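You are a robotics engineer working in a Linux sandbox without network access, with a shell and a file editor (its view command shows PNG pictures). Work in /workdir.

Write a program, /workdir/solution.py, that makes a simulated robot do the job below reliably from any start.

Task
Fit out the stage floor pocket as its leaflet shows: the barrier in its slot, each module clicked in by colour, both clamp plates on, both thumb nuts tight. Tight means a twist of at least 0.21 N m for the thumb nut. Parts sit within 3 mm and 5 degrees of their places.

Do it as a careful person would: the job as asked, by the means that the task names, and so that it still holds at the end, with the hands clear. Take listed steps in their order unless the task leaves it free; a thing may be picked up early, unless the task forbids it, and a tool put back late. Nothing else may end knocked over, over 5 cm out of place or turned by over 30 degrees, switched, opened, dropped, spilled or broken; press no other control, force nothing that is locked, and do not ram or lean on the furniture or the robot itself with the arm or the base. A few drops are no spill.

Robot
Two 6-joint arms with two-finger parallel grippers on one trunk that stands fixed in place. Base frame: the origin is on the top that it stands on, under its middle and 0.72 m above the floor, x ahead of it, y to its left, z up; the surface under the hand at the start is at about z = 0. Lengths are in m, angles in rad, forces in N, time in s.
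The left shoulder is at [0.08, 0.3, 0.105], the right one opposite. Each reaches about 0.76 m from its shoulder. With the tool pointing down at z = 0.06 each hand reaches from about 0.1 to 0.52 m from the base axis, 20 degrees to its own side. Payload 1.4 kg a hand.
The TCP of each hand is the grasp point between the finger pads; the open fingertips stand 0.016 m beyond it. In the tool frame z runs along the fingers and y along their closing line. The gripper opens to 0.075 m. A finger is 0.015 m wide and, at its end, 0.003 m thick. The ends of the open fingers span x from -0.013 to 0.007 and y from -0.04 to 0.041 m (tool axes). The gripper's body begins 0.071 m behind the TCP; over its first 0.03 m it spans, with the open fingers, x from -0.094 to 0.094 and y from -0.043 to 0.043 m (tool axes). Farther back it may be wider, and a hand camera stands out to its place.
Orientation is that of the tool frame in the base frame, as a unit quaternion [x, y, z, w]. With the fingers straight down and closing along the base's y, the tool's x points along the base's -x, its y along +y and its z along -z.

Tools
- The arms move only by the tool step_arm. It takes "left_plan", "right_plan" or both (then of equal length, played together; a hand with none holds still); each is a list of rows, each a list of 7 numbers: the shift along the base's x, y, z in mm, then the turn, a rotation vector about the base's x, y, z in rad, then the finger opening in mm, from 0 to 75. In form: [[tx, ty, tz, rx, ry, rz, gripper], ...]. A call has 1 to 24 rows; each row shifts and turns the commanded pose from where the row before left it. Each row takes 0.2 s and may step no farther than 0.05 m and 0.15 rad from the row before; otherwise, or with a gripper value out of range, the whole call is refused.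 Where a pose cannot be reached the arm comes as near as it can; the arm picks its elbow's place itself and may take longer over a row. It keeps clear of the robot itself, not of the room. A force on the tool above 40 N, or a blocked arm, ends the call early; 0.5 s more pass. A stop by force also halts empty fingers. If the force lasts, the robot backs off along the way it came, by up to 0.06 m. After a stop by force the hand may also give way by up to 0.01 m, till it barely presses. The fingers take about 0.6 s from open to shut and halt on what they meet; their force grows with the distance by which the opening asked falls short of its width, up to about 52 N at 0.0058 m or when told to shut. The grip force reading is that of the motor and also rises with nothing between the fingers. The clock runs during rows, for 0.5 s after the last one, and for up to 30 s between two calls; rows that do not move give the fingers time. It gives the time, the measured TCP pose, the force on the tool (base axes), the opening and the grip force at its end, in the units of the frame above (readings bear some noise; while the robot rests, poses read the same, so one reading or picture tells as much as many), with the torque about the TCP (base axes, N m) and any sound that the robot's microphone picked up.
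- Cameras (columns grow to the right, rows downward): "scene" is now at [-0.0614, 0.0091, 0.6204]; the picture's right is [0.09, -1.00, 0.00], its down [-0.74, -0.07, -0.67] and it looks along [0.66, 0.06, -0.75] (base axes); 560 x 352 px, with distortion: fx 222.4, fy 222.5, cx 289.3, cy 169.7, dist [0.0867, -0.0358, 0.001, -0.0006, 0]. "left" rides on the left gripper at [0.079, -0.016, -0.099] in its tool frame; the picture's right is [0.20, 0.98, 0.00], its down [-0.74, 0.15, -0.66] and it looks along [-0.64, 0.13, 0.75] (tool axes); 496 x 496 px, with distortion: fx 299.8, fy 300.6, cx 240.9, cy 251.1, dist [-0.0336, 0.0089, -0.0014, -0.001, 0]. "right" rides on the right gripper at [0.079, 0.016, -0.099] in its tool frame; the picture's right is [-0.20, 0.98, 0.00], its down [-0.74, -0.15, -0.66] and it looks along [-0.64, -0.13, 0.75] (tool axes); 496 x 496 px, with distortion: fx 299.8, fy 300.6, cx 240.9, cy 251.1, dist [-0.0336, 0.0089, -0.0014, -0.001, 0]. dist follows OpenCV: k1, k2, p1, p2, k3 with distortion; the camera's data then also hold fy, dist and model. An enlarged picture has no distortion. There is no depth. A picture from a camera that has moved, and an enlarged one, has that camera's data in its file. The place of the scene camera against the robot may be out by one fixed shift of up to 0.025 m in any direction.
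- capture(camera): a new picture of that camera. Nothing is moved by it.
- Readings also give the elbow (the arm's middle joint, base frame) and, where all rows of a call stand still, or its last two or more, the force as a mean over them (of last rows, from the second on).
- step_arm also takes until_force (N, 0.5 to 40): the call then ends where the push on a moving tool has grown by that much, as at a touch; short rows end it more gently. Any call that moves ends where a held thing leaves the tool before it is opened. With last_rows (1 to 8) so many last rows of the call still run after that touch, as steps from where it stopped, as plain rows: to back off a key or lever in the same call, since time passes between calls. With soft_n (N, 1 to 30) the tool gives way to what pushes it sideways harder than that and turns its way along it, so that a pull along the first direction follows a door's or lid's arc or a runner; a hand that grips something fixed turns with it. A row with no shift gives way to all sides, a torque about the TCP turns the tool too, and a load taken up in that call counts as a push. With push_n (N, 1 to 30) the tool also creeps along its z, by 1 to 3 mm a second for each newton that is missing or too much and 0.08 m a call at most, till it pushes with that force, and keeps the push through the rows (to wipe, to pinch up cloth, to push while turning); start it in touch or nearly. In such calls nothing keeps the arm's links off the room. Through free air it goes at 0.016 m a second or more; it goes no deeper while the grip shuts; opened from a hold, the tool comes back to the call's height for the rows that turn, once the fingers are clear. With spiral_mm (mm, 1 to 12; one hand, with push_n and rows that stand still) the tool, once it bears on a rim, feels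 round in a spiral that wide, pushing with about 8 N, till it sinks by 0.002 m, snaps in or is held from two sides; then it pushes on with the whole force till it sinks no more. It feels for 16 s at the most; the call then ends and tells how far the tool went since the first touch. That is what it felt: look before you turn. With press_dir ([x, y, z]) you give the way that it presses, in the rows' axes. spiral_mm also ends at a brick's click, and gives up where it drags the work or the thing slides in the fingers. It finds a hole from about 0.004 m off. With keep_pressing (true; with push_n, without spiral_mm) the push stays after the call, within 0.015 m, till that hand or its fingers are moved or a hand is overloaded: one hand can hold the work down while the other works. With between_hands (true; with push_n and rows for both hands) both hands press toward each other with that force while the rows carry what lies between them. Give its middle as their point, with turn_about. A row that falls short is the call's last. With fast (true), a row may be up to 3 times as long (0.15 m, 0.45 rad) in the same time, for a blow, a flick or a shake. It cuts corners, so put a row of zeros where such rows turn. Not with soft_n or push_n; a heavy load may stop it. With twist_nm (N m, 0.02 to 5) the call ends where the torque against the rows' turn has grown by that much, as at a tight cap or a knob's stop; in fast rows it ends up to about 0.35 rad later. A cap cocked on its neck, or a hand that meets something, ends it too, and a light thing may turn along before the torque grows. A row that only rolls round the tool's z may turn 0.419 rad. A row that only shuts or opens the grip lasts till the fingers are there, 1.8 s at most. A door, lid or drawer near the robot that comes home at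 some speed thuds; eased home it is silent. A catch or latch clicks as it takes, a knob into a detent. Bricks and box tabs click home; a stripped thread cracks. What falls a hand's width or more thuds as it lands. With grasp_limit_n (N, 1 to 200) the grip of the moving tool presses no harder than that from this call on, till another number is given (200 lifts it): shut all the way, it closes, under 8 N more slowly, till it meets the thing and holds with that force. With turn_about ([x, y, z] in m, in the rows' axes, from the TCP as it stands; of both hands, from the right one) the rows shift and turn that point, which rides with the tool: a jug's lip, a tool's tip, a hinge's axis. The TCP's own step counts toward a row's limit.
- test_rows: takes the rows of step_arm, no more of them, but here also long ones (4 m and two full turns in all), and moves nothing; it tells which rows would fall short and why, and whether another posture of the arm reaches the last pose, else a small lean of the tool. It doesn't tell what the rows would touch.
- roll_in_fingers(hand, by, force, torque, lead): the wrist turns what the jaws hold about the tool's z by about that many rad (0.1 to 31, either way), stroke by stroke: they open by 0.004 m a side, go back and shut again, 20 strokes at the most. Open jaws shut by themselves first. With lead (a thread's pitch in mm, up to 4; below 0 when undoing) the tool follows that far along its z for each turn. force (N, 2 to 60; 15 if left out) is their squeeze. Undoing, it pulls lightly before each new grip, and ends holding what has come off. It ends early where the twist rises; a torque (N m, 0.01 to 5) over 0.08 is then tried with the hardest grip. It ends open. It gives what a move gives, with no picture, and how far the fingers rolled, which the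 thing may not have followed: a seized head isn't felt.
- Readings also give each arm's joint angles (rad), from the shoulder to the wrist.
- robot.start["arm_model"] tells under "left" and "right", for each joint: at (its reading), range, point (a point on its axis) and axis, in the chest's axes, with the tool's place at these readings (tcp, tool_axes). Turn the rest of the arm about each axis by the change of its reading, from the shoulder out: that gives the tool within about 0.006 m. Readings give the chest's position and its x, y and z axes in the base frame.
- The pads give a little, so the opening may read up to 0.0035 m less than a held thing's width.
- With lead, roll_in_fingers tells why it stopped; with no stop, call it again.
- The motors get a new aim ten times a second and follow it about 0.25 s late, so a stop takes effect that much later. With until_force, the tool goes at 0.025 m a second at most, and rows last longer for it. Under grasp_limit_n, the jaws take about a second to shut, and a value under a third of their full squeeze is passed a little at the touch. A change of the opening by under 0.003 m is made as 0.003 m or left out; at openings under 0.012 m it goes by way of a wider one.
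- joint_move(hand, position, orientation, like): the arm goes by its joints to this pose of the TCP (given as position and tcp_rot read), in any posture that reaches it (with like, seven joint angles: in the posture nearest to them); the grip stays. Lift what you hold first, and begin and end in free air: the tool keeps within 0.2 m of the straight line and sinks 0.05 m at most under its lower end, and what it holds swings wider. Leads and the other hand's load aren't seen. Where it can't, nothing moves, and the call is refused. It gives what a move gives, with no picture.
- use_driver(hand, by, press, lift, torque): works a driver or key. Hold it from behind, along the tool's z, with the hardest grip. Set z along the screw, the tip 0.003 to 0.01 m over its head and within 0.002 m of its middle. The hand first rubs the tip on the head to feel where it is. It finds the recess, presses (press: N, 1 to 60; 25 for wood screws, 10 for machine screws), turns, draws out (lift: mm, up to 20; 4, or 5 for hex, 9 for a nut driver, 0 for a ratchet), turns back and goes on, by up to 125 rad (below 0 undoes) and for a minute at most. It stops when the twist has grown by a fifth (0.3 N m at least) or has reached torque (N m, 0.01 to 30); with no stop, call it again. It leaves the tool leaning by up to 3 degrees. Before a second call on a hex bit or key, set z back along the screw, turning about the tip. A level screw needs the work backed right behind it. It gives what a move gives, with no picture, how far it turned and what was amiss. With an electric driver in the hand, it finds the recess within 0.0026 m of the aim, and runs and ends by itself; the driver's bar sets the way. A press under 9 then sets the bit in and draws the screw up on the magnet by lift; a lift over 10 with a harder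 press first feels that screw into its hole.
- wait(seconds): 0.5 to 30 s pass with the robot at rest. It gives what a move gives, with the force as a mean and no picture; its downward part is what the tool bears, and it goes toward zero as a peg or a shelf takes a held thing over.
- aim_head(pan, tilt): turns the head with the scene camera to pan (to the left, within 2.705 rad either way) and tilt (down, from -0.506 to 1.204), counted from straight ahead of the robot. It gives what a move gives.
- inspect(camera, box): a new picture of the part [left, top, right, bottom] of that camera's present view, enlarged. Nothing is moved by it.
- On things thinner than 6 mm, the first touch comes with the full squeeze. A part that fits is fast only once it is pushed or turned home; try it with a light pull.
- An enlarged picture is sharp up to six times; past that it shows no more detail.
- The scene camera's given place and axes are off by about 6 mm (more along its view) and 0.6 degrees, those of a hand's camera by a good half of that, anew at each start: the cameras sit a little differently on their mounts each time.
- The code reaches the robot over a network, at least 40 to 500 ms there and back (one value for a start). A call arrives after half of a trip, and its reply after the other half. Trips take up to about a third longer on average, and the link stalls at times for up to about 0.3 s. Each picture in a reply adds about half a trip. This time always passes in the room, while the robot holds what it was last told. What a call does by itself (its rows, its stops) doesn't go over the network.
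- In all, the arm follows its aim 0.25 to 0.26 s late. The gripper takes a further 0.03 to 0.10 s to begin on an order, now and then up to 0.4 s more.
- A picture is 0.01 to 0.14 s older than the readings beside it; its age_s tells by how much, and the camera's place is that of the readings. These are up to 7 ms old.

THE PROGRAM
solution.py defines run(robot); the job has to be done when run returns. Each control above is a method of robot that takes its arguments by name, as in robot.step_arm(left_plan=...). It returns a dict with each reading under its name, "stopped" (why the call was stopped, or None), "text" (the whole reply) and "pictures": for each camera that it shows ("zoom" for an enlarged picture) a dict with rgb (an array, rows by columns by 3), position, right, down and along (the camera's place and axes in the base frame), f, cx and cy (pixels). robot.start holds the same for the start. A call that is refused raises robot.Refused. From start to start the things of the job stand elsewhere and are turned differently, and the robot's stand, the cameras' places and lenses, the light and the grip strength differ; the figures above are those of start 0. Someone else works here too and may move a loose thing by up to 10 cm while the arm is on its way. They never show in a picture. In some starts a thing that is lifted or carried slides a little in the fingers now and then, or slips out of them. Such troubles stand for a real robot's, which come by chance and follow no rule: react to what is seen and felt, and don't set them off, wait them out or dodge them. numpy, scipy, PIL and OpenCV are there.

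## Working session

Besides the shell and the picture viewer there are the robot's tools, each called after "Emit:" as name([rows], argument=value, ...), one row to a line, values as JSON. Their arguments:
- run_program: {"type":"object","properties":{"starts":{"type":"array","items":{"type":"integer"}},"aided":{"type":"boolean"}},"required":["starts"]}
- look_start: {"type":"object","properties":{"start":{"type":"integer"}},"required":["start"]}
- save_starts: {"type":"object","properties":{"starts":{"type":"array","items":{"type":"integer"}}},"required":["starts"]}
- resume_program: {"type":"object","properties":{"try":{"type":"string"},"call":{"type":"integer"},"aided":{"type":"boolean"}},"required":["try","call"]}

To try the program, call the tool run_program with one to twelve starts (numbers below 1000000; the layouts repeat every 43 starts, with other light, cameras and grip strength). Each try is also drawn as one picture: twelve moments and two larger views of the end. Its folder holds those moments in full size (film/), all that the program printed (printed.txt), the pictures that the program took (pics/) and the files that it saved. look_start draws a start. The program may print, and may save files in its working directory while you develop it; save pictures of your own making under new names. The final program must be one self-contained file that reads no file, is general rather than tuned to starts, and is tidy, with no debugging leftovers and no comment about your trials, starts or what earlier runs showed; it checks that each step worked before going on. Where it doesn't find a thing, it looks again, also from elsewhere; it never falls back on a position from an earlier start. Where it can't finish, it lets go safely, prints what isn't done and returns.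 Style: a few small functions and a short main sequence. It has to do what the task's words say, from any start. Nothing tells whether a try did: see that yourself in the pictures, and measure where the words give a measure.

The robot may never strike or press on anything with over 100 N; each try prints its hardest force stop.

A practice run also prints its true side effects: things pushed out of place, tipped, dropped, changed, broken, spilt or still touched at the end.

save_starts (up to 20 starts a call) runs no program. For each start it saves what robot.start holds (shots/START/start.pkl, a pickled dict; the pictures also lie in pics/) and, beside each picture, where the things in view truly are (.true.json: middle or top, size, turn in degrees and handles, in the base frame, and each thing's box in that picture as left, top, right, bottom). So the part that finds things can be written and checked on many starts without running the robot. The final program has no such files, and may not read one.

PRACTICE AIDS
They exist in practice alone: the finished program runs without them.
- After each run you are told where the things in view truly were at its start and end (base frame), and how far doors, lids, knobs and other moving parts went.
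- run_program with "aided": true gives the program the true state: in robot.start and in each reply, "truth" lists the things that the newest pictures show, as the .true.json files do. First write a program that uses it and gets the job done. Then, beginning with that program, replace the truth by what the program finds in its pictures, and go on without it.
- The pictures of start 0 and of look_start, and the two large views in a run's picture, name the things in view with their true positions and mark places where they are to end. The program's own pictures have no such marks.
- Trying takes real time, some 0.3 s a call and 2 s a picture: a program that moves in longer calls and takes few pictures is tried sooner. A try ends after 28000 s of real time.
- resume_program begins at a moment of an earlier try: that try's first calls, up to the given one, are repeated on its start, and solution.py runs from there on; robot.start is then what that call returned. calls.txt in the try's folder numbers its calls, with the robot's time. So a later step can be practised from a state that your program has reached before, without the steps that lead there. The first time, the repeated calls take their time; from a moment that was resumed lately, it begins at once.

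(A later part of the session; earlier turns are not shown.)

```bash
cd /workdir && cat src/e_way.py src/f_find.py src/g_cell.py
```

```text
# ---------------------------------------------------------------- finding the way

def clearance(arm, q, things, gap=None, enough=30):
    """The least distance from the hand, and from what it holds, to the things, the robot and the table."""
    tool = arm.tool(q)
    checks = [(Thing(hand_shape(arm.side, round(max(arm.opening, arm.gap) if gap is None else gap)), tool), [])]
    if arm.held and gap is None:
        upper_arm = Thing(UPPER_ARM, arm.base @ links(arm.side, q + arm.offset)[0])
        checks.append((Thing(arm.held.shape, tool @ arm.grasp), [upper_arm]))
    for body, more in checks:
        enough = min(enough, 2.5 * carry(body.at, body.shape.corners)[:, 2].min())
        for thing in things + arm.fixtures() + more:
            if norm(body.middle() - thing.middle()) < body.shape.radius + thing.shape.radius + enough:
                enough = min(enough, gap_between(body, thing, max(enough, 1)))
    return enough


def straight(arm, start, end, step=8):
    """Joint angles along a straight move of the tool."""
    whole = change(start, end)
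    count = int(max(norm(whole[:3]), 150 * norm(whole[3:])) / step) + 1
    return [arm.reach(moved(start, whole * share)) for share in np.arange(1, count + 1) / count]


def way_out(arm, q, height, radius):
    """Joint angles from q on: straight up to that height, then in to that distance from the arm's foot."""
    start = arm.tool(q)
    over = raised(start, max(height - start[2, 3], 0))
    out = (over[:3, 3] - arm.foot()) * (1, 1, 0)
    inside = pose(-unit(out) * max(norm(out) - radius, 0)) @ over
    return [q] + [q for a, b in ((start, over), (over, inside)) if norm(a - b) > 1 for q in straight(arm, a, b, 20)]


def thinned(path, count):
    return [path[k] for k in np.unique(np.linspace(0, len(path) - 1, count).round().astype(int))]


def route(arm, goal, things):
    """A way for the joints to the goal: up, across and down, as low and as direct as is safe."""
    tight = min(clearance(arm, q, things, enough=7) for q in (arm.q, goal))
    found = []
    for radius, height in itertools.product((900, 330, 230), (0, 90, 120, 150, 190, 250)):
        out, back = way_out(arm, arm.q, height, radius), way_out(arm, goal, height, radius)
        across = list(np.linspace(out[-1], back[-1], int(np.abs(back[-1] - out[-1]).max() / 0.08) + 2))
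        room = 20
        for q in across:
            room = room if room < -3 else min(room, clearance(arm, q, things, enough=20))
        if room >= -3:
            scrape = tight - 2 - min(clearance(arm, q, things, enough=7) for q in out + back)
            path = out[1:-1] + across + back[-2::-1]
            if scrape < 5 and not arm.refusals(thinned(path, 24)):
                found.append((min(room, 20 if scrape <= 0 else -scrape), -len(found), path))
                if found[-1][0] >= 20:
                    break
    if not found:
        raise Trouble("there is no free way")
    note("route", arm.name, max(found)[0], radius, height)  #dev
    return max(found)[2]


def pointing_down(place, bearing):
    """The tool's pose with the fingers straight down and the camera on that side."""
    return pose(place, bearing * Z) @ pose(turn=np.pi * X)
# ---------------------------------------------------------------- finding things

def sight_pocket(cell, arm, view, free=True):
    """Fit the pocket to a hand camera's picture, and so learn where that hand truly is."""
    others = cell.things(cell.pocket, *cell.fitted()) + [arm.body()]
    others += [Thing(arm.held.shape, arm.carried())] if arm.held else []
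    shape, eye = Assembly([cell.pocket] + cell.fitted()), view.at[:3, 3]
    if not arm.sightings:
        rough = find_pocket(view, (0, 0), 70, np.arange(-9, 10, 3) * DEG).at
        found = seek_edges(view, shape, rough, np.r_[4, 4, 7, np.array([2.5, 2.5, 1.5]) * DEG], others)
    elif len(shown_edges(view, shape, np.eye(4), others)[0]) < 120:
        return False
    else:
        found = seek_edges(view, shape, np.eye(4), (1.2 if free else 1.6) * arm.doubt(), others, eye)
    note("pocket", arm.name, found.support, found.count, change(view.at, inv(found.at) @ view.at) * D57)  #dev
    if found.support < 0.6 or found.count < 100:
        return False
    view.at = inv(found.at) @ view.at
    if free:
        arm.learn(view.at)
    arm.trust(view.at)
    return True


def deck_tint(view, others):
    """The colour cast of a picture, from the pocket's grey top."""
    points = np.array([(x, y, DECK) for x in (-125, -70, 70, 125) for y in (-60, -40, -10, 10, 40, 70)], float)
    pixels = view.pixels(points)
    pixels = pixels[view.within(pixels) & ~hidden(view.at[:3, 3], points, others)]
    grey = np.median(sample(view.rgb, pixels[None])[0], axis=0)
    return grey / grey.mean()


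def resting_poses(shape, rests, place):
    """The ways in which the shape may lie with its middle over that place."""
    for tip, height, repeat in rests:
        for yaw in np.arange(0, repeat, 15 if shape.radius < 50 else 6) * DEG:
            at = pose(turn=yaw * Z) @ pose(turn=tip * DEG * X) @ pose(-shape.middle)
            yield pose(place + Z * (height - carry(at, shape.corners)[:, 2].min())) @ at


def colour_votes(view, colour, blind):
    return np.where(covered(view, blind), 0, view.votes(colour)).astype(np.float32)


def detect(view, part, blind, rests, ground=0, near=None):
    """Things like that part that lie on the ground in this picture, the best first."""
    shape, votes = part.shape, colour_votes(view, part.colour, blind)
    mask = cv2.morphologyEx((votes > 0).astype(np.uint8), cv2.MORPH_OPEN, np.ones((2, 2)))
    _, _, stats, centres = cv2.connectedComponentsWithStats(mask)
    found = []
    for (*_, width, height, area), centre in zip(stats[1:], centres[1:]):
        place = view.on_level(centre, ground + 15) - 15 * Z
        scale = view.scale(place)
        slide = min(max(width, height) / scale / 2, 150)
        away = norm(place[:2]) - 520 if near is None else norm(place[:2] - near[:2])
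        if area > 0.12 * shape.area * scale ** 2 and away < 130 + slide:
            tries = [match_outline(view, votes, shape, at, slide) for at in resting_poses(shape, rests, place)]
            tries = sorted(tries, key=lambda m: -m.support)[:24 if shape.blanks else 4]
            found += [refine(view, votes, shape, m.at, blind) for m in tries if m.support > 0.15]
    best = []
    for match in sorted(found, key=lambda m: -m.support):
        if all(norm(carry(match.at, shape.middle) - carry(m.at, shape.middle)) > shape.radius for m in best):
            best.append(match)
    return best


def refine(view, votes, shape, at, others):
    """Fit a lying thing by its edges; the support sums up what edges and colour say for it."""
    doubt = 4, 4, 2, 0.4 * DEG, 0.4 * DEG, min(4 / shape.radius, 10 * DEG)
    at = match_outline(view, votes, shape, at, 12).at
    fit = match_edges(view, shape, at, doubt, others, int(np.clip(5 * view.scale(at[:3, 3]), 4, 9)))
    usual = len(shape.edges(np.array([300, 400, 900])))
    edges = (2 * fit.support - 1) * fit.count / usual
    flaws = sum(blotches(view, fit.at @ side, others) for side in shape.blanks)
    return Match(fit.at, (edges + match_outline(view, votes, shape, fit.at, 0).support) / 2 - flaws, fit.count)


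def blotches(view, side, others):
    """How far the square round the origin of that frame falls short of being blank."""
    points = carry(side, np.stack(np.meshgrid(range(-12, 13, 2), range(-12, 13, 2), [0]), -1)[:, :, 0])
    pixels, flat = view.pixels(points), points.reshape(-1, 3)
    if unit(view.at[:3, 3] - side[:3, 3]) @ side[:3, 2] < 0.45 or hidden(view.at[:3, 3], flat[::6], others).any():
        return 0
    light = sample(view.rgb, pixels).max(2)
    dips = 1 - (light + 25) / (cv2.medianBlur(light, 5) + 25)
    return min(np.clip(dips - 0.1, 0, 0.2).sum() / 3, 0.4)


def find_leaflet(view, blind):
    """The leaflet's pose, from where its white sheet meets the table behind the pocket."""
    votes = colour_votes(view, "white", blind)
    tries = [match_outline(view, votes, LEAFLET, pose((0, 165, 0), yaw * DEG * Z), 220)
             for yaw in range(-30, 31, 3)]
    tries = [match_outline(view, votes, LEAFLET, m.at, 40) for m in tries]
    return max(tries, key=lambda m: m.support)
# ---------------------------------------------------------------- the workplace

class Cell:
    """The robot and all that it knows of the table."""

    def __init__(self, robot):
        self.robot, self.pocket, self.leaflet, self.stands = robot, Thing(POCKET, np.eye(4)), None, []
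        self.base = inv(self.locate_pocket())
        self.arms = [Arm(robot, name, self.base) for name in SIDES]
        modules = [Module(WHITE_MODULE if colour == "white" else MODULE, colour)
                   for colour in sorted(sum(LABELS.values(), ()))]
        self.parts = ([Barrier(BARRIER, "red")] + modules
                      + [Nut(NUT, "purple") for _ in LABELS] + [Plate(PLATE, "dark") for _ in LABELS])
        self.overview = None

    def locate_pocket(self):
        """The pocket's pose in the robot's base frame."""
        for pan in 0, 0.6, -0.6:
            self.robot.aim_head(pan=pan, tilt=0.9)
            view = View(self.robot.capture(camera="scene")["pictures"]["scene"])
            rough = find_pocket(view, (400, 0), 450, np.arange(0, 360, 4) * DEG)
            found = seek_edges(view, POCKET, rough.at, (4, 4, 8, 0.01, 0.01, 0.03))
            if found.support > 0.6:
                return pose(found.at[:3, 3] * (1, 1, 0), turn_of(found.at)[2] * Z)
        raise Trouble("the pocket is not to be seen")

    def things(self, *apart):
        """All that is known to stand on the table, apart from these and from what the hands hold."""
        apart += tuple(arm.held for arm in self.arms)
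        return [thing for thing in [self.pocket, self.leaflet] + self.stands + self.parts
                if thing and thing.at is not None and thing not in apart]

    def travel(self, arm, goal, *apart):
        """Take this arm to the goal; the other one is parked first."""
        for other in self.arms:
            if other is not arm and goal is not PARKED:
                self.park(other)
        path = route(arm, arm.q, goal, self.things(*apart))
        arm.play = np.zeros(6)
        if not arm.follow(path):
            raise Trouble("the arm was stopped on its way")

    def park(self, arm):
        if np.abs(arm.q - PARKED).max() > 0.15:
            self.travel(arm, PARKED)

    def photograph(self, aside=0):
        """An enlarged picture of the table from the head camera, placed by the pocket in it."""
        ahead = carry(inv(self.base), (aside, -40, 0)) + 60 * X
        self.robot.aim_head(pan=float(np.arctan2(ahead[1], ahead[0])), tilt=float(np.arctan2(620, norm(ahead))))
        whole = View(self.robot.capture(camera="scene")["pictures"]["scene"])
        whole.at = self.base @ whole.given
        corners = whole.pixels(oblong(aside, -60, 0, 1040, 640))
        low, high = corners.min(0).clip(0, whole.size), corners.max(0).clip(0, whole.size)
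        tile = np.round(whole.focal[0] / 10) * np.array([8, 5])
        starts = [np.linspace(a, b - c, int((b - a - 8) / (c - 8)) + 1) for a, b, c in zip(low, high, tile)]
        boxes = [np.r_[start, start + tile].astype(int).tolist() for start in itertools.product(*starts)]
        view = View(stitch([self.robot.inspect(camera="scene", box=box)["pictures"]["zoom"] for box in boxes]))
        view.at = self.base @ view.given
        others = [part for part in self.parts if part.seat is not None] + self.robot_body()
        found = seek_edges(view, POCKET, np.eye(4), (6, 6, 6, 0.009, 0.009, 0.009), others, view.at[:3, 3])
        note("overview", len(boxes), found.support, found.at)  #dev
        if found.support > 0.5:
            view.at = inv(found.at) @ view.at
        view.tint = self.overview.tint if self.overview else deck_tint(view, others)
        return view

    def robot_body(self):
        return self.arms[0].fixtures() + [limb for arm in self.arms for limb in arm.limbs()]

    def survey(self, aside=0):
        """Map the loose parts with the head camera."""
        for arm in self.arms:
            self.park(arm)
        view = self.overview = self.photograph(aside)
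        blind = [self.pocket] + self.robot_body() + [part for part in self.parts if part.seat is not None]
        self.leaflet = self.leaflet or Thing(LEAFLET, find_leaflet(view, blind).at)
        blind.append(self.leaflet)
        loose = sorted((part for part in self.parts if part.seat is None), key=lambda part: part.colour not in PAINTS)
        for _, alike in itertools.groupby(loose, str):
            alike = list(alike)
            found = [match for match in detect(view, alike[0], blind, alike[0].rests) if match.support > 0.48]
            for part, match in itertools.zip_longest(alike, found[:len(alike)]):
                part.at = match and levelled(part, match.at)
                note("found", part, match and match.support, part.at)  #dev
                if match:
                    blind.append(part)
                    if part.stand and all(norm((part.at - stand.at)[:2, 3]) > 60 for stand in self.stands):
                        self.stands.append(Thing(part.stand, part.at))

    def calibrate(self, arm):
        """Find the errors of the arm's joints, from looks at the pocket out of three directions."""
        toward = np.arctan2(*arm.foot()[1::-1])
        for swing, height in (0, 150), (-1, 170), (1, 130), (-0.5, 190), (0.5, 160):
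            place = carry(pose(turn=toward * Z), (50 + 60 * np.cos(swing), 60 * np.sin(swing), height))
            if len(arm.sightings) < 3:
                try:
                    self.travel(arm, arm.reach(pointing_down(place, toward + swing)))
                except Trouble:
                    continue
                view = arm.capture()
                if sight_pocket(arm, view, self.things(self.pocket)):
                    arm.tint = deck_tint(view, self.things(self.pocket) + [arm.body()])
        if not arm.sightings:
            raise Trouble(f"the {arm.name} hand's camera does not find the pocket")

    def free_spots(self):
        """Places on bare table, each with the room round it."""
        places = np.array([(x, y, 0) for x in range(-540, 541, 45) for y in range(-400, 101, 40)], float)
        pixels = self.overview.pixels(places[:, None] + circle(0, 0, 0, 35, 8))
        wood = (sample(self.overview.votes("wood"), pixels) > -0.5) & self.overview.within(pixels)
        things = self.things() + self.arms[0].fixtures()
        room = np.min([thing.shape.distance(carry(inv(thing.at), places + 10 * Z)) for thing in things], axis=0)
        keep = (wood.mean(1) > 0.7) & (room > 58) & (carry(inv(self.base), places)[:, 0] > 160)
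        return places[keep], room[keep]


def levelled(part, at):
    """The nearest pose in which the part lies squarely on the table, on its stand or on the pocket."""
    up = np.round(at[2, :3]) if np.abs(at[2, :3]).max() > 0.9 else at[2, :3]
    at = turn_about(carry(at, part.shape.middle), np.cross(at[:3, :3] @ up, Z)) @ at
    low = carry(at, part.shape.corners)[:, 2].min()
    return raised(at, min([0, DECK] + [rest[1] for rest in part.rests], key=lambda level: abs(level - low)) - low)


# ---------------------------------------------------------------- choosing grips

def strain(arm, tools):
    """For tool poses: a cost that grows toward the joints' limits and is endless beyond them."""
    q = arm.solve(tools)
    spare = np.minimum(q - LOW, HIGH - q) / (0.3, 0.3, 0.3, 0.15, 0.3, 0.25)
    return np.where((spare > 0).all(-1), (np.clip(1 - spare, 0, 1) ** 2).sum(-1) * 3, np.inf)


def plan_move(cell, part, seats):
    """The first move on the best way to one of the seats, as (arm, grip, place), regrips allowed for."""
    spots, room = cell.free_spots()
    lying = [part.at] if part.at[2, 2] < 0.9 else []
    turns = [pose(turn=yaw * DEG * Z) @ pose(turn=turn_of(at)) @ pose(-part.shape.middle)
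             for at in [np.eye(4)] + lying for yaw in range(0, 360, 30)]
    turns = np.array([raised(at, -carry(at, part.shape.corners)[:, 2].min()) for at in turns])
    places = np.vstack([[part.at], seats] + [pose(spot) @ turns for spot in spots])
    fits = slice(1, 1 + len(seats))
    holds = np.array(part.grips + part.shifts)
    tools = places[:, None] @ holds
    lifts = np.r_[20, [part.lift] * len(seats), [20] * (len(places) - 1 - len(seats))]
    over = tools + lifts[:, None, None, None] * np.outer((0, 0, 1, 0), (0, 0, 0, 1))
    cost = np.array([np.maximum(strain(arm, tools), strain(arm, over)) for arm in cell.arms])
    cost += np.where(tools[..., 2, 2] < -0.6, 2 * (1 + tools[..., 2, 2]), np.inf)
    cost[:, fits, len(part.grips):] = np.inf
    cost[:, fits] += 15 * (1 + tools[fits, :, 2, 2])
    cost[:, fits.stop:] += (np.repeat(30 / room, len(turns)) + norm((places - seats[0])[fits.stop:, :2, 3], axis=1) / 500)[:, None]
    checked = set()
    for _ in range(400):
        moves = cheapest_moves(cost, fits)
        ends = [(side, place, hold) for side, hold, *both in moves for place in both]
        fresh = [end for end in ends if end not in checked]
        if not moves:
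            break
        if not fresh:
            side, hold, _, place = moves[0]
            note("plan", part, len(checked), [(m[0], m[1], round(cost[m[0], m[2], m[1]] + cost[m[0], m[3], m[1]], 1)) for m in moves])  #dev
            return cell.arms[side], holds[hold], places[place]
        for side, place, hold in fresh:
            arm, gap = cell.arms[side], part.width(holds[hold]) + 12
            others = cell.things(part, *([cell.pocket] if place in range(fits.start, fits.stop) else []))
            spare = min(clearance(arm, arm.solve(T[place, hold]), others, gap, enough=20) for T in (tools, over))
            cost[side, place, hold] += np.inf if spare < 2.5 else 20 / spare - 1
            checked.add((side, place, hold))
    raise Trouble(f"no grip gets the {part} to its seat")


def cheapest_moves(cost, fits):
    """The cheapest chain of moves (side, hold, from, to) from place 0 to a seat; cost is [side, place, hold]."""
    left = np.full(cost.shape[1], np.inf)
    left[fits] = 0
    onward = []
    for _ in range(4):
        onward.append(cost + left[:, None])
        left = np.minimum(left, 8 + (cost + onward[-1].min(1, keepdims=True)).min((0, 2)))
    moves, place = [], 0
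    while np.isfinite(left[place]) and left[place] > 0:
        after = onward.pop()
        side, hold = np.unravel_index((cost[:, place] + after.min(1)).argmin(), after[:, 0].shape)
        moves.append((side, hold, place, after[side, :, hold].argmin()))
        place = moves[-1][3]
    return moves
```

```bash
cd /workdir && cat src/h_hand.py dev/hooks.py dev/x2.py dev/show.sh
```

```text
# ---------------------------------------------------------------- taking and laying down

def apart(first, second, shape):
    """How far the shape's farthest corner moves between two poses."""
    return norm(carry(first, shape.corners) - carry(second, shape.corners), axis=1).max()


def spot(cell, arm, part):
    """Find the loose part with the hand camera, and place the hand by it."""
    view = arm.capture()
    blind = [arm.body()] + [thing for thing in cell.things(part) if thing not in cell.stands]
    votes = colour_votes(view, part.colour, blind)
    found = refine(view, votes, part.shape, match_outline(view, votes, part.shape, part.at, 20).at, blind)
    if found.support < 0.6:
        others = detect(view, part, blind, part.rests + part.falls, near=part.middle())
        note("detect", found.support, [round(m.support, 2) for m in others])  #dev
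        found = max([found] + [m for m in others if m.support > found.support + 0.1], key=lambda m: m.support)
    doubt = 4, 4, 4, 0.8 * DEG, 0.8 * DEG, 4 / part.shape.radius
    fit = match_edges(view, part.shape, found.at, doubt, blind, 4)
    note("spot", part, found.support, fit.support, fit.count, change(part.at, fit.at) * [1, 1, 1, 57, 57, 57])  #dev
    if found.support < 0.35:
        part.at = None
        raise Trouble(f"the {part} is not where it was seen")
    at = levelled(part, fit.at)
    shift = part.middle() - carry(at, part.shape.middle)
    part.at = pose(shift * (1, 1, 0)) @ at if norm(shift) < 15 else at
    arm.trust(part.at @ inv(fit.at) @ view.at)


def check_grasp(arm, view):
    """Find in the picture how the part lies between the fingers."""
    part, tool = arm.held, arm.tool()
    axes, at, others = np.kron(np.eye(2), tool[:3, :3]), tool @ arm.grasp, [arm.body()]
    fit = match_edges(view, part.shape, at, axes * (1, 0.5, 1, 0.005, 0.01, 0.005), others, 3, pivot=tool[:3, 3])
    slid = seek_edges(view, part.shape, at, axes * (3, 0.8, 3, 0.012, 0.06, 0.012), others, tool[:3, 3])
    note("grasp", part, fit.support, slid.support, fit.count, arm.gap, change(arm.grasp, inv(tool) @ fit.at) * D57, change(arm.grasp, inv(tool) @ slid.at) * D57)  #dev
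    fit = slid if slid.support > fit.support + 0.07 else fit
    if fit.support > 0.5:
        arm.grasp = inv(tool) @ fit.at
    part.at = tool @ arm.grasp
    return fit.support > 0.5


def pick(cell, part, seats):
    """Take the part by a grip that leads toward one of the seats; gives the arm and the part's next place."""
    for _ in range(4):
        arm, hold, place = plan_move(cell, part, seats)
        planned = part.at
        arm.opening = min(part.width(hold) + 24, 75)
        cell.travel(arm, arm.reach(raised(part.at @ hold, 60)))
        spot(cell, arm, part)
        if apart(planned, part.at, part.shape) < 10:
            arm.go(raised(part.at @ hold, 25))
            spot(cell, arm, part)
            if apart(planned, part.at, part.shape) < 12:
                break
    else:
        raise Trouble(f"the {part} does not stay where it is seen")
    arm.go(part.at @ hold)
    miss = change(part.at @ hold, arm.tool())
    note("at grip", miss * [1, 1, 1, 57, 57, 57])  #dev
    if miss[2] > 6:
        raise Trouble(f"something is in the way of the {part}")
    arm.open(0)
    note("closed", arm.gap, part.width(hold), arm.reply[arm.name + "_finger_force"])  #dev
    if abs(arm.gap + 1.5 - part.width(hold)) > 4:
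        raise Trouble(f"the fingers missed the {part}")
    arm.held, arm.grasp = part, inv(arm.tool()) @ part.at
    arm.grasp[:3, 3] -= Y * (carry(arm.grasp, part.shape.middle) @ Y)
    arm.go(raised(arm.tool(), 40))
    check_grasp(arm, arm.capture())
    return arm, place


def let_go(arm, margin=16):
    """Open the fingers and lift them clear."""
    part = arm.held
    if part:
        part.at = arm.tool() @ arm.grasp
    arm.relax()
    arm.held = None
    arm.open(arm.gap + margin)
    arm.go(raised(arm.tool(), 45))


def lay_down(cell, arm, place):
    part = arm.held
    cell.travel(arm, arm.reach(raised(place, 25) @ inv(arm.grasp)))
    check_grasp(arm, arm.capture())
    arm.go(raised(place, 8) @ inv(arm.grasp), raised(place, -6) @ inv(arm.grasp), step=3, push=-2 * Z)
    note("laid", change(place, arm.tool() @ arm.grasp) * [1, 1, 1, 57, 57, 57])  #dev
    let_go(arm, 22)
    part.at = levelled(part, part.at)
import pickle, time, traceback
np.set_printoptions(precision=2, suppress=True, linewidth=170)
LOG = []
TXT = []
STATE = {'t': 0.0, 'n': 0, 'pic': 0}
def fmt(a):
    if isinstance(a, np.ndarray) and a.shape == (4, 4): return str(np.r_[a[:3, 3], turn_of(a) / DEG].round(1))
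    if isinstance(a, float): return f'{a:.2f}'
    return str(a)
def note(tag, *a):
    if tag == 'call':
        arm, start, aim, n, options = a
        r = arm.reply
        LOG.append(('call', arm.name, start.copy(), np.array(aim), arm.q.copy(), n, options, r['text'], r.get('truth')))
        odd = [l for l in r['text'].split('\n') if not l.startswith(('time', 'left_', 'right_', 'chest', 'head', 'left joints', 'right joints', 'truth', 'stops so far'))]
        if odd or r['stopped']: note('reply', arm.name, r['stopped'], odd)
    elif tag == 'view':
        arm, reply = a
        LOG.append(('view', arm.name, STATE['pic'], dict(q=arm.q.copy(), lead=arm.lead.copy(), gap=arm.gap, tool=arm.tool(), mount=arm.mount, base=arm.base, grasp=arm.grasp), reply.get('truth')))
    elif tag == 'data':
        LOG.append(('data', STATE['pic']) + a)
    else:
        TXT.append(f"{STATE['n']:d} p{STATE['pic']:d} {STATE['t']:.0f}s {tag} " + ' '.join(fmt(x) for x in a))
        with open('notes.txt', 'a') as f: f.write(TXT[-1] + '\n')
class Counted:
    def __init__(self, robot): self.r = robot; self.start = robot.start; self.Refused = robot.Refused
    def __getattr__(self, name):
        def call(**kw):
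            r = getattr(self.r, name)(**kw)
            STATE['n'] += 1; STATE['pic'] += name in ('capture', 'inspect'); STATE['t'] = r.get('time', STATE['t']); STATE['truth'] = r.get('truth') or STATE.get('truth')
            return r
        return call
def logged(f):
    def run(robot):
        try: f(Counted(robot))
        except Exception: print(traceback.format_exc()[-900:])
        finally:
            pickle.dump(LOG, open('log.pkl', 'wb')); print('cpu', round(time.process_time()))
    return run
def load_pic(folder, n):
    import glob, json
    f = sorted((g for g in glob.glob(f'{folder}/pics/*.png') if '/000_' not in g), key=lambda g: int(g.split('/')[-1].split('_')[0]))[n - 1]
    p = json.load(open(f[:-3] + 'json')); p['rgb'] = cv2.imread(f)[:, :, ::-1].copy()
    return p
def draw(view, shape, at, others=(), col=(0, 255, 0), im=None, k=2):
    if im is None: im = cv2.resize(view.rgb.clip(0, 255).astype(np.uint8), None, fx=k, fy=k, interpolation=cv2.INTER_CUBIC)
    for p in shown_edges(view, shape, at, others)[1]:
        cv2.circle(im, tuple(np.round(((p + .5) * k - .5) * 16).astype(int)), 14, col, -1, cv2.LINE_AA, 4)
    return im
if 'run' in globals(): run = logged(run)
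D57 = np.array([1, 1, 1, 57.3, 57.3, 57.3])
def checkpoint(cell, name):
    S = dict(base=cell.base, leaflet=cell.leaflet and cell.leaflet.at, stands=[(s.shape is BLOCK, s.at) for s in cell.stands],
             parts=[(p.at, p.seat) for p in cell.parts], overview=dict(cell.overview.__dict__, rgb=cell.overview.rgb.astype(np.uint8)),
             arms=[dict({k: v for k, v in a.__dict__.items() if k not in ('robot', 'reply')}, held=a.held and cell.parts.index(a.held)) for a in cell.arms])
    pickle.dump(S, open(f'cp_{name}.pkl', 'wb')); note('CHECKPOINT', name)
def restore(robot, path):
    S = pickle.load(open(path, 'rb')); keep = Cell.locate_pocket, Arm.__init__
    Cell.locate_pocket = lambda s: inv(S['base']); Arm.__init__ = lambda s, r, n, b: setattr(s, 'robot', r)
    cell = Cell(robot); Cell.locate_pocket, Arm.__init__ = keep
    cell.leaflet = Thing(LEAFLET, S['leaflet']); cell.stands = [Thing(BLOCK if b else BATTENS, at) for b, at in S['stands']]
    for p, (at, seat) in zip(cell.parts, S['parts']): p.at, p.seat = at, seat
    cell.overview = View.__new__(View); cell.overview.__dict__.update(S['overview']); cell.overview.rgb = cell.overview.rgb.astype(np.float32)
    for a, d in zip(cell.arms, S['arms']):
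        a.__dict__.update(d); a.held = None if d['held'] is None else cell.parts[d['held']]
    return cell
def true_of(cell, part):
    """nearest true thing: middle in the pocket frame, yaw, tilt"""
    T = STATE.get('truth') or []
    P = [t for t in T if t['name'] == 'floor pocket']
    if P: STATE['P'] = pose((P[0]['centre'][0] * 1000, P[0]['centre'][1] * 1000, 0), P[0]['yaw'] * DEG * Z)
    W = inv(STATE['P']) if 'P' in STATE else cell.base
    word = type(part).__name__.lower()
    C = [(carry(W, np.array(t['centre']) * 1000), t) for t in T if word in t['name'] and (word != 'module' or part.colour in t['name'])]
    if not C: return None
    c, t = min(C, key=lambda e: norm(e[0] - part.middle()))
    return np.r_[c, (t['yaw'] + turn_of(W)[2] / DEG + 45) % 90 - 45, t['tilt']].round(1)
import os
def seats_for(x,y,z,n): return [pose((x,y,z),k*2*np.pi/n*Z) for k in range(n)]
def align(cell,arm,seat,tag,free=True):
    view=arm.capture(); part=arm.held
    part.at=arm.tool()@arm.grasp
    sight_pocket(arm,view,cell.things(cell.pocket)+[part],free)
    if free: check_grasp(arm,view)
    part.at=arm.tool()@arm.grasp
    e=change(seat,part.at); t=true_of(cell,part)
    note('ALIGN',tag,(e*D57).round(1),'true',None if t is None else t-np.r_[carry(seat,part.shape.middle),0,0])
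    return e
def raw(arm,rows,**o):
    arm.read(arm.robot.step_arm(**{arm.name+'_plan':[[*map(float,r),float(arm.opening)] for r in rows]},**o))
    note('call',arm,arm.q,arm.q,len(rows),o)
def bring(arm,*ats,**o): return arm.go(*[at@inv(arm.grasp) for at in ats],**o)
def now(arm): return arm.tool()@arm.grasp
def putt(cell,arm,seat,rim,force):
    for k in range(5):
        e=align(cell,arm,seat,f'putt{k}',False)
        if e[2]<rim-3: return k
        d=-unit(e*[1,1,0,0,0,0])[:3]
        goal=pose(d*1.5+(min(e[2],rim)-2)*Z)@seat
        bring(arm,goal,step=0.8,push=force*d-2.5*Z)
        note('slid',(change(seat,now(arm))*D57).round(1))
        bring(arm,raised(now(arm),-5),step=3,push=-4*Z)
    e=align(cell,arm,seat,'putt end',False)
    return 5 if e[2]<rim-3 else None
def trials(cell,arm,seat,rim,n,deep=6):
    rng=np.random.default_rng(1)
    cell.travel(arm,arm.reach(raised(seat,rim+25)@inv(arm.grasp)))
    align(cell,arm,seat,'high')
    for k in range(n):
        bring(arm,raised(seat,rim+9)); align(cell,arm,seat,'low')
        off=pose((*rng.normal(0,1.2,2),0))
        bring(arm,off@raised(seat,rim+6),off@raised(seat,rim-deep),step=3,push=-2*Z)
        t0=STATE['t']
        if k%2==0:
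            r=putt(cell,arm,seat,rim,3.5); note('RESULT putt',arm.held,r,STATE['t']-t0)
        else:
            e=align(cell,arm,seat,'down',False)
            if e[2]>rim-3:
                raw(arm,[np.zeros(6)]*4,push_n=8,spiral_mm=12,press_dir=[0,0,-1]); 
                e=align(cell,arm,seat,'spiral',False); arm.lean=np.zeros(6); arm.lead=np.zeros(6) if arm.reply['stopped'] else arm.lean_for(arm.q,-10*Z)
                r=1 if e[2]<rim-3 else None
            else: r=0
            note('RESULT spiral',arm.held,r,STATE['t']-t0)
        if k>=n-2 and r is not None: return True
        arm.relax(); bring(arm,raised(now(arm),rim+16-(now(arm)[2,3]-seat[2,3]))); 
    return False
def get(cell,name,S):
    P=[p for p in cell.parts if str(p)==name and p.seat is None and p.at is not None]
    part=min(P,key=lambda p:norm(p.at[:2,3]-S[0][:2,3]))
    for k in range(4):
        arm,place=pick(cell,part,S)
        if norm(place[:3,3]-S[0][:3,3])<1: return arm,part,place
        lay_down(cell,arm,place)
def module(cell,col,x,y,gripped):
    arm,part,seat=get(cell,col+' module',seats_for(x,y,FLOOR,4)); checkpoint(cell,'module'+col)
    if not trials(cell,arm,seat,DECK-FLOOR,6 if gripped else 2): raise Trouble('not in')
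    bring(arm,raised(seat,2),step=3,push=-4*Z); align(cell,arm,seat,'in',False)
    if gripped:
        for f in 10,18,26,33:
            bring(arm,raised(seat,-1),step=1,push=-f*Z,rests=2); note('force',f,arm.force); align(cell,arm,seat,'pushed',False)
        let_go(arm,10)
    else:
        let_go(arm,10); part.at=seat; arm.open(0)
        tool=seat@inv(arm.grasp); tool=pose(carry(seat,46*Z)-carry(tool,(-1,0,16)))@tool
        arm.go(raised(tool,10)); sight_pocket(arm,arm.capture(),cell.things(cell.pocket)); arm.go(raised(tool,3),step=3)
        for f in 10,18,26,33:
            arm.go(raised(tool,-1),step=1,push=-f*Z,rests=2); arm.capture(); note('force',f,arm.force,change(tool,arm.tool())*D57,true_of(cell,part))
        arm.relax(); arm.go(raised(tool,40))
    part.at=part.seat=seat; arm.capture(); note('END',true_of(cell,part))
def plate(cell):
    arm,part,seat=get(cell,'dark plate',seats_for(0,-46,SHOULDER,2)); checkpoint(cell,'plate')
    if not trials(cell,arm,seat,STUD_TOP-SHOULDER,6): raise Trouble('not in')
    bring(arm,raised(seat,-1),step=3,push=-3*Z); align(cell,arm,seat,'in',False)
    let_go(arm,10); part.at=part.seat=seat; arm.capture(); note('END',true_of(cell,part))
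def nut(cell):
    arm,part,seat=get(cell,'purple nut',seats_for(0,-46,SHOULDER+7,12)); checkpoint(cell,'nut')
    ok=trials(cell,arm,seat,STUD_TOP-SHOULDER-7,2); checkpoint(cell,'nut2')
def barrier(cell):
    arm,part,seat=get(cell,'red barrier',seats_for(0,0,FLOOR,2)); checkpoint(cell,'barrier')
    near=np.sign(carry(seat@inv(arm.grasp),(0,0,0))[0])
    tilted=turn_about((near*100,0,FLOOR),near*6*DEG*Y)@seat
    cell.travel(arm,arm.reach(raised(pose(-near*8*X)@tilted,45)@inv(arm.grasp))); align(cell,arm,seat,'high')
    rim=DECK-FLOOR
    for k in range(6):
        side=(1,-1)[k%2]
        start=pose((-near*8,-side*3,0))@tilted
        bring(arm,raised(start,rim+8)); align(cell,arm,seat,'low')
        def tip(tag):
            p=carry(now(arm)@inv(seat),(near*100,0,FLOOR)); note('TIP',tag,p-(near*100,0,DECK)); return p[2]-DECK
        bring(arm,raised(start,rim-5),step=3,push=-2*Z); align(cell,arm,seat,'down',False); z=tip('down')
        if z>-3:
            p=carry(now(arm)@inv(seat),(near*100,0,FLOOR)); d=-np.sign(p[1])*Y
            bring(arm,pose((-near*8,d[1]*1.5,rim-3))@tilted,step=.8,push=3.5*d-2.5*Z); tip('slid')
            bring(arm,pose((-near*8,0,rim-8))@tilted,step=3,push=-3*Z); align(cell,arm,seat,'slid',False); z=tip('sunk')
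        if z<-3:
            bring(arm,pose((near*1,0,rim-8))@tilted,step=2,push=near*4*X-1*Z); align(cell,arm,seat,'end',False); tip('end')
            bring(arm,raised(seat,rim-8),step=2,push=near*3*X-3*Z); align(cell,arm,seat,'level',False)
            bring(arm,raised(seat,-2),step=3,push=-6*Z); e=align(cell,arm,seat,'home',False)
            note('RESULT barrier',e[2])
            if k>=3 and e[2]<6: break
        arm.relax(); bring(arm,raised(now(arm),rim+16-(now(arm)[2,3]-seat[2,3])))
    else: raise Trouble('not in')
    let_go(arm,14); part.at=part.seat=seat; arm.capture(); note('END',true_of(cell,part))
def myrun(robot):
    cell=Cell(robot); note('cwd',os.getcwd())
    for a in cell.arms: a.find_mount()
    cell.survey()
    for a in cell.arms: cell.calibrate(a)
    checkpoint(cell,'cal')
    for f in barrier,lambda c:module(c,'orange',-98,46,True),lambda c:module(c,'white',42,46,False),plate,nut:
        try: f(cell)
        except Trouble as e:
            note('TROUBLE',e)
            for a in cell.arms:
                if a.held:
                    s,r=cell.free_spots(); s=s[np.argmin(norm(s-a.foot(),axis=1)*0+np.abs(norm(s-a.foot(),axis=1)-280)-r)]
                    at=levelled(a.held,now(a)); at=pose(s-at[:3,3])@at
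                    lay_down(cell,a,at)
run=logged(myrun)
#!/bin/bash
# show.sh folder pattern [width]
grep -E "$2" /workdir/runs/$1/notes.txt | sed 's/np.int64//g; s/np.float64//g; s/np.float32//g; s/\[ */[/g; s/  */ /g; s/ \]/]/g' | cut -c1-${3:-160}
```

View /workdir/start0/pics/000_scene.png

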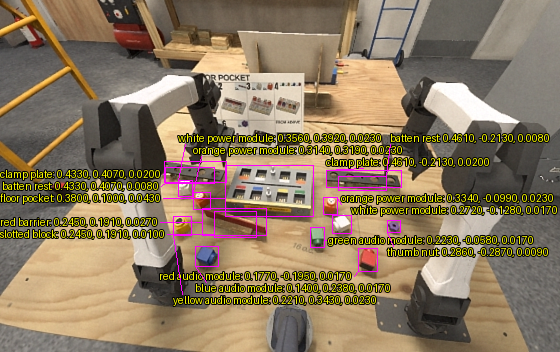

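```bash
cd /workdir && cat dev/t17.py dev/t19.py dev/data.py; ls /tmp/cell*.pkl; ls runs; dev/show.sh 011_start0 "RESULT|END|TROUBLE|CHECK|force|plan" 150 | head -60
```

```text
import sys;sys.path[:0]=['/workdir/dev','/workdir']
from data import *
import os
def fake_cell(F):
    f=f'/tmp/cell{F[-2:]}.pkl'; D=load(F)
    c=Cell.__new__(Cell); Cell.locate_pocket=lambda s:D['P']; Cell.__init__(c,Replay(D['S']))
    for a in c.arms: a.q=PARKED.copy()
    v,m=scene_of(D); v.tint=deck_tint(v,[]); c.overview=v
    if os.path.exists(f):
        ats,c.leaflet,c.stands=pickle.load(open(f,'rb'))
        for p,at in zip(c.parts,ats): p.at=at
    else:
        c.photograph=lambda aside:v; c.survey(); pickle.dump(([p.at for p in c.parts],c.leaflet,c.stands),open(f,'wb'))
    return c
def seats_for(shape,x,y,z,n): return [pose((x,y,z),k*2*np.pi/n*Z) for k in range(n)]
if __name__=='__main__':
  for F in FOLDERS:
    c=fake_cell(F); TXT.clear(); t0=time.time()
    jobs=[('red barrier',0,0,20,2)]+[(col+' module',x,y,20,4) for y in LABELS for x,col in zip(COLUMNS,LABELS[y])]+[('dark plate',0,y,56,2) for y in LABELS]+[('purple nut',0,y,63,12) for y in LABELS]
    out=[]
    for name,x,y,z,n in jobs:
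        P=[p for p in c.parts if str(p)==name and p.seat is None and p.at is not None]
        if not P: out.append(name+' missing'); continue
        p=min(P,key=lambda p:norm(p.at[:2,3]-(x,y))); S=seats_for(p.shape,x,y,z,n)
        try: plan_move(c,p,S); out.append(TXT[-1].split('plan ')[1].replace('np.int64','').replace('np.float64','').replace('(','').replace('), ',',').replace(')','').replace(' module',''))
        except Trouble as e: out.append('FAIL '+name)
        p.at=p.seat=S[0]
    print(F[-7:],round(time.time()-t0),' | '.join(out))
import sys;sys.path[:0]=['/workdir/dev','/workdir']
from t17 import *
for F in FOLDERS:
    if F.split('start')[-1] not in sys.argv[1:]: continue
    c=fake_cell(F); print(F[-7:],'leaflet',fmt(c.leaflet.at),'feet',[a.foot().round() for a in c.arms])
    for p in c.parts:
        if p.at is None: print(p,'missing'); continue
        holds=np.array(p.grips+p.shifts); T=p.at@holds; out=[]
        for a in c.arms:
            s=np.maximum(strain(a,T),strain(a,pose(20*Z)@T)); ok=np.isfinite(s)&(T[:,2,2]<-.6)
            cl=[clearance(a,a.solve(T[k]),c.things(p),p.width(holds[k])+12,enough=20) for k in np.flatnonzero(ok)]
            out.append(f'{a.name} r={norm((p.middle()-a.foot())[:2]):.0f} n={ok.sum()} best={max(cl,default=-9):.0f} free={sum(x>2.5 for x in cl)}')
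        if sum(int(o.split('free=')[1]) for o in out)<4: print('  ',p,fmt(p.at),out)
    for y in LABELS:
        for P,z,n in (Plate(PLATE,'dark'),60,2),(Nut(NUT,'purple'),67,12):
            S=np.array(seats_for(None,0,y,z,n)); T=S[:,None]@np.array(P.grips)
            print('   seat',P,y,[int(np.isfinite(np.maximum(strain(a,T),strain(a,pose(P.lift*Z)@T))).sum()) for a in c.arms])
from lib import *
import glob,json
FOLDERS=sorted(glob.glob('/workdir/runs/009_start*'),key=lambda f:int(f.split('start')[-1]))
def load(F):
    L=pickle.load(open(F+'/log.pkl','rb')); s=int(F.split('start')[-1]); S=pickle.load(open(f'/workdir/shots/{s}/start.pkl','rb'))
    D=dict(s=s,S=S,F=F,tiles=[],views=[],truth={})
    view=None
    def add(T):
        for t in T or []: D['truth'][(t['name'],round(t['centre'][0],2),round(t['centre'][1],2))]=t
    for e in L:
        if e[0]=='view': view=e; add(e[4])
        if e[0]=='data':
            if e[2]=='scene': D['scene']=load_pic(F,e[1]); D['P']=e[4]; add(e[3])
            elif e[2]=='tile': D['tiles'].append(load_pic(F,e[1]))
            else: D['views'].append(dict(kind=e[2],arm=e[3],goal=e[4],t=e[5] if len(e)>5 else None,pic=load_pic(F,e[1]),**view[3]))
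    D['truth']=list(D['truth'].values())
    p=[t for t in D['truth'] if t['name']=='floor pocket'][0]
    D['Ptrue']=pose((p['centre'][0]*1000,p['centre'][1]*1000,0),p['yaw']*DEG*Z)
    return D
class Replay:
    def __init__(self,S): self.start=S; self.next=None
    def capture(self,camera): return {'pictures':{camera:self.next or self.start['pictures'][camera]}}
def arms_of(D):
    R=Replay(D['S']); arms={n:Arm(R,n,inv(D['P'])) for n in SIDES}
    for a in arms.values(): a.find_mount()
    return R,arms
def replay_view(R,a,v):
    R.next=v['pic']; a.q=v['q']; a.play=np.zeros(6); return a.capture()
def scene_of(D):
    v=View(stitch(D['tiles'])); v.at=inv(D['P'])@v.given
    m=seek_edges(v,POCKET,np.eye(4),[5,5,5,.008,.008,.008],pivot=v.at[:3,3]); v.at=inv(m.at)@v.at
    return v,m
def tpos(D,t): return carry(inv(D['Ptrue']),np.array(t['centre'])*1000)
def cls(t):
    n=t['name']
    return n.split()[0] if 'module' in n else {'thumb nut':'purple','clamp plate':'dark','red barrier':'barrier'}.get(n)
KINDS=[(WHITE_MODULE if c=='white' else MODULE,c) for c in ('red','blue','yellow','green','orange','white')]+[(NUT,'purple'),(PLATE,'dark'),(BARRIER,'red')]
def kind_of(t):
    c=cls(t)
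    return None if not c else (BARRIER,'red') if c=='barrier' else (NUT,c) if c=='purple' else (PLATE,c) if c=='dark' else (WHITE_MODULE if c=='white' else MODULE,c)
def compare(D,t,shape,at):
    p=tpos(D,t); tilt=np.degrees(np.arccos(np.clip(at[2,2],-1,1)))
    per={MODULE:90,WHITE_MODULE:90,NUT:60}.get(shape,180)
    yaw=np.degrees(np.arctan2(at[1,0],at[0,0])+turn_of(D['Ptrue'])[2])
    return np.r_[carry(at,shape.middle)-p,(yaw-t['yaw']+per/2)%per-per/2,tilt-t['tilt']]
def leaflet_true(D):
    t=[t for t in D['truth'] if 'leaflet' in t['name']][0]
    return inv(D['Ptrue'])@pose((t['centre'][0]*1000,t['centre'][1]*1000,0),t['yaw']*DEG*Z)@pose((0,-96,0))
/tmp/cellt0.pkl
/tmp/cellt2.pkl
/tmp/cellt7.pkl
/tmp/cellt9.pkl
002_start1
003_start0
004_start0
005_start0
005_start2
005_start4
006_start0
007_start1
007_start9
008_start7
009_start0
009_start11
009_start12
009_start14
009_start15
009_start2
009_start3
009_start5
009_start7
009_start9
010_start0
010_start3
010_start5
011_start0
011_start11
011_start3
011_start5
012_start0
013_start2
37 p19 76s CHECKPOINT cal
37 p19 76s plan red barrier 6 [((0), (0), (1.0))]
48 p22 100s CHECKPOINT barrier
60 p28 115s RESULT barrier 10.44
72 p33 128s RESULT barrier -5.60
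84 p38 141s RESULT barrier 10.23
96 p43 154s RESULT barrier 9.85
108 p48 168s RESULT barrier 9.33
120 p53 181s RESULT barrier -7.28
124 p54 185s END [-1. 0. 45. -0. 0.]
124 p54 185s plan orange module 13 [((0), (11), (0.2))]
126 p55 189s plan orange module 7 [((0), (11), (0.2))]
134 p58 199s CHECKPOINT moduleorange
149 p64 218s RESULT putt orange module 3 9.90
157 p67 241s RESULT spiral orange module None 16.90
169 p71 253s RESULT putt orange module 2 6.30
175 p73 259s RESULT spiral orange module 0 0.00
181 p75 265s RESULT putt orange module 0 0.00
184 p76 270s force 10 [1.89 3.41 15.8]
186 p77 272s force 18 [-0.5 1.1 21.1]
188 p78 273s force 26 [-0.19 -1.8 23.9]
190 p79 275s force 33 [1.98 3.81 35.7]
195 p81 280s END [-98. 46. 47. -0. 0.]
195 p81 280s plan white module 34 [((0), (65), (3.0)), ((0), (3), (1.7))]
210 p85 309s plan white module 3 [((0), (3), (0.9))]
219 p88 324s CHECKPOINT modulewhite
225 p91 333s RESULT putt white module 0 0.00
236 p94 346s force 10 [0.5 -0.8 18.3] [2.36 -0.35 0.01 0.06 -0.79 -0.39] [43. 46. 48. -0. 2.]
238 p95 348s force 18 [-2.07 -6.41 20.5] [0.71 0.45 -1.09 0.1 -0.32 -0.08] [42. 46. 47. -0. 0.]
240 p96 349s force 26 [-2.47 -7.31 25.7] [-0.46 -1.08 -7.48 -0.79 0.37 -0.02] [42. 46. 47. -0. 0.]
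242 p97 352s force 33 [0.71 -1.5 31.6] [-0.95 -1.95 -7.97 -0.93 0.42 -0.07] [42. 46. 47. -0. 0.]
245 p98 355s END [42. 46. 47. -0. 0.]
245 p98 355s plan dark plate 10 [((0), (5), (2.1))]
253 p101 367s CHECKPOINT plate
263 p105 382s RESULT putt dark plate 1 3.30
269 p107 388s RESULT spiral dark plate 0 0.00
275 p109 395s RESULT putt dark plate 0 0.00
281 p111 401s RESULT spiral dark plate 0 0.00
287 p113 407s RESULT putt dark plate 0 0.00
293 p115 414s END [-1. -46. 64. 0. 0.]
293 p115 414s plan purple nut 115 [((0), (25), (3.8))]
302 p118 427s CHECKPOINT nut
315 p123 444s RESULT putt purple nut 2 6.10
315 p123 444s CHECKPOINT nut2
```

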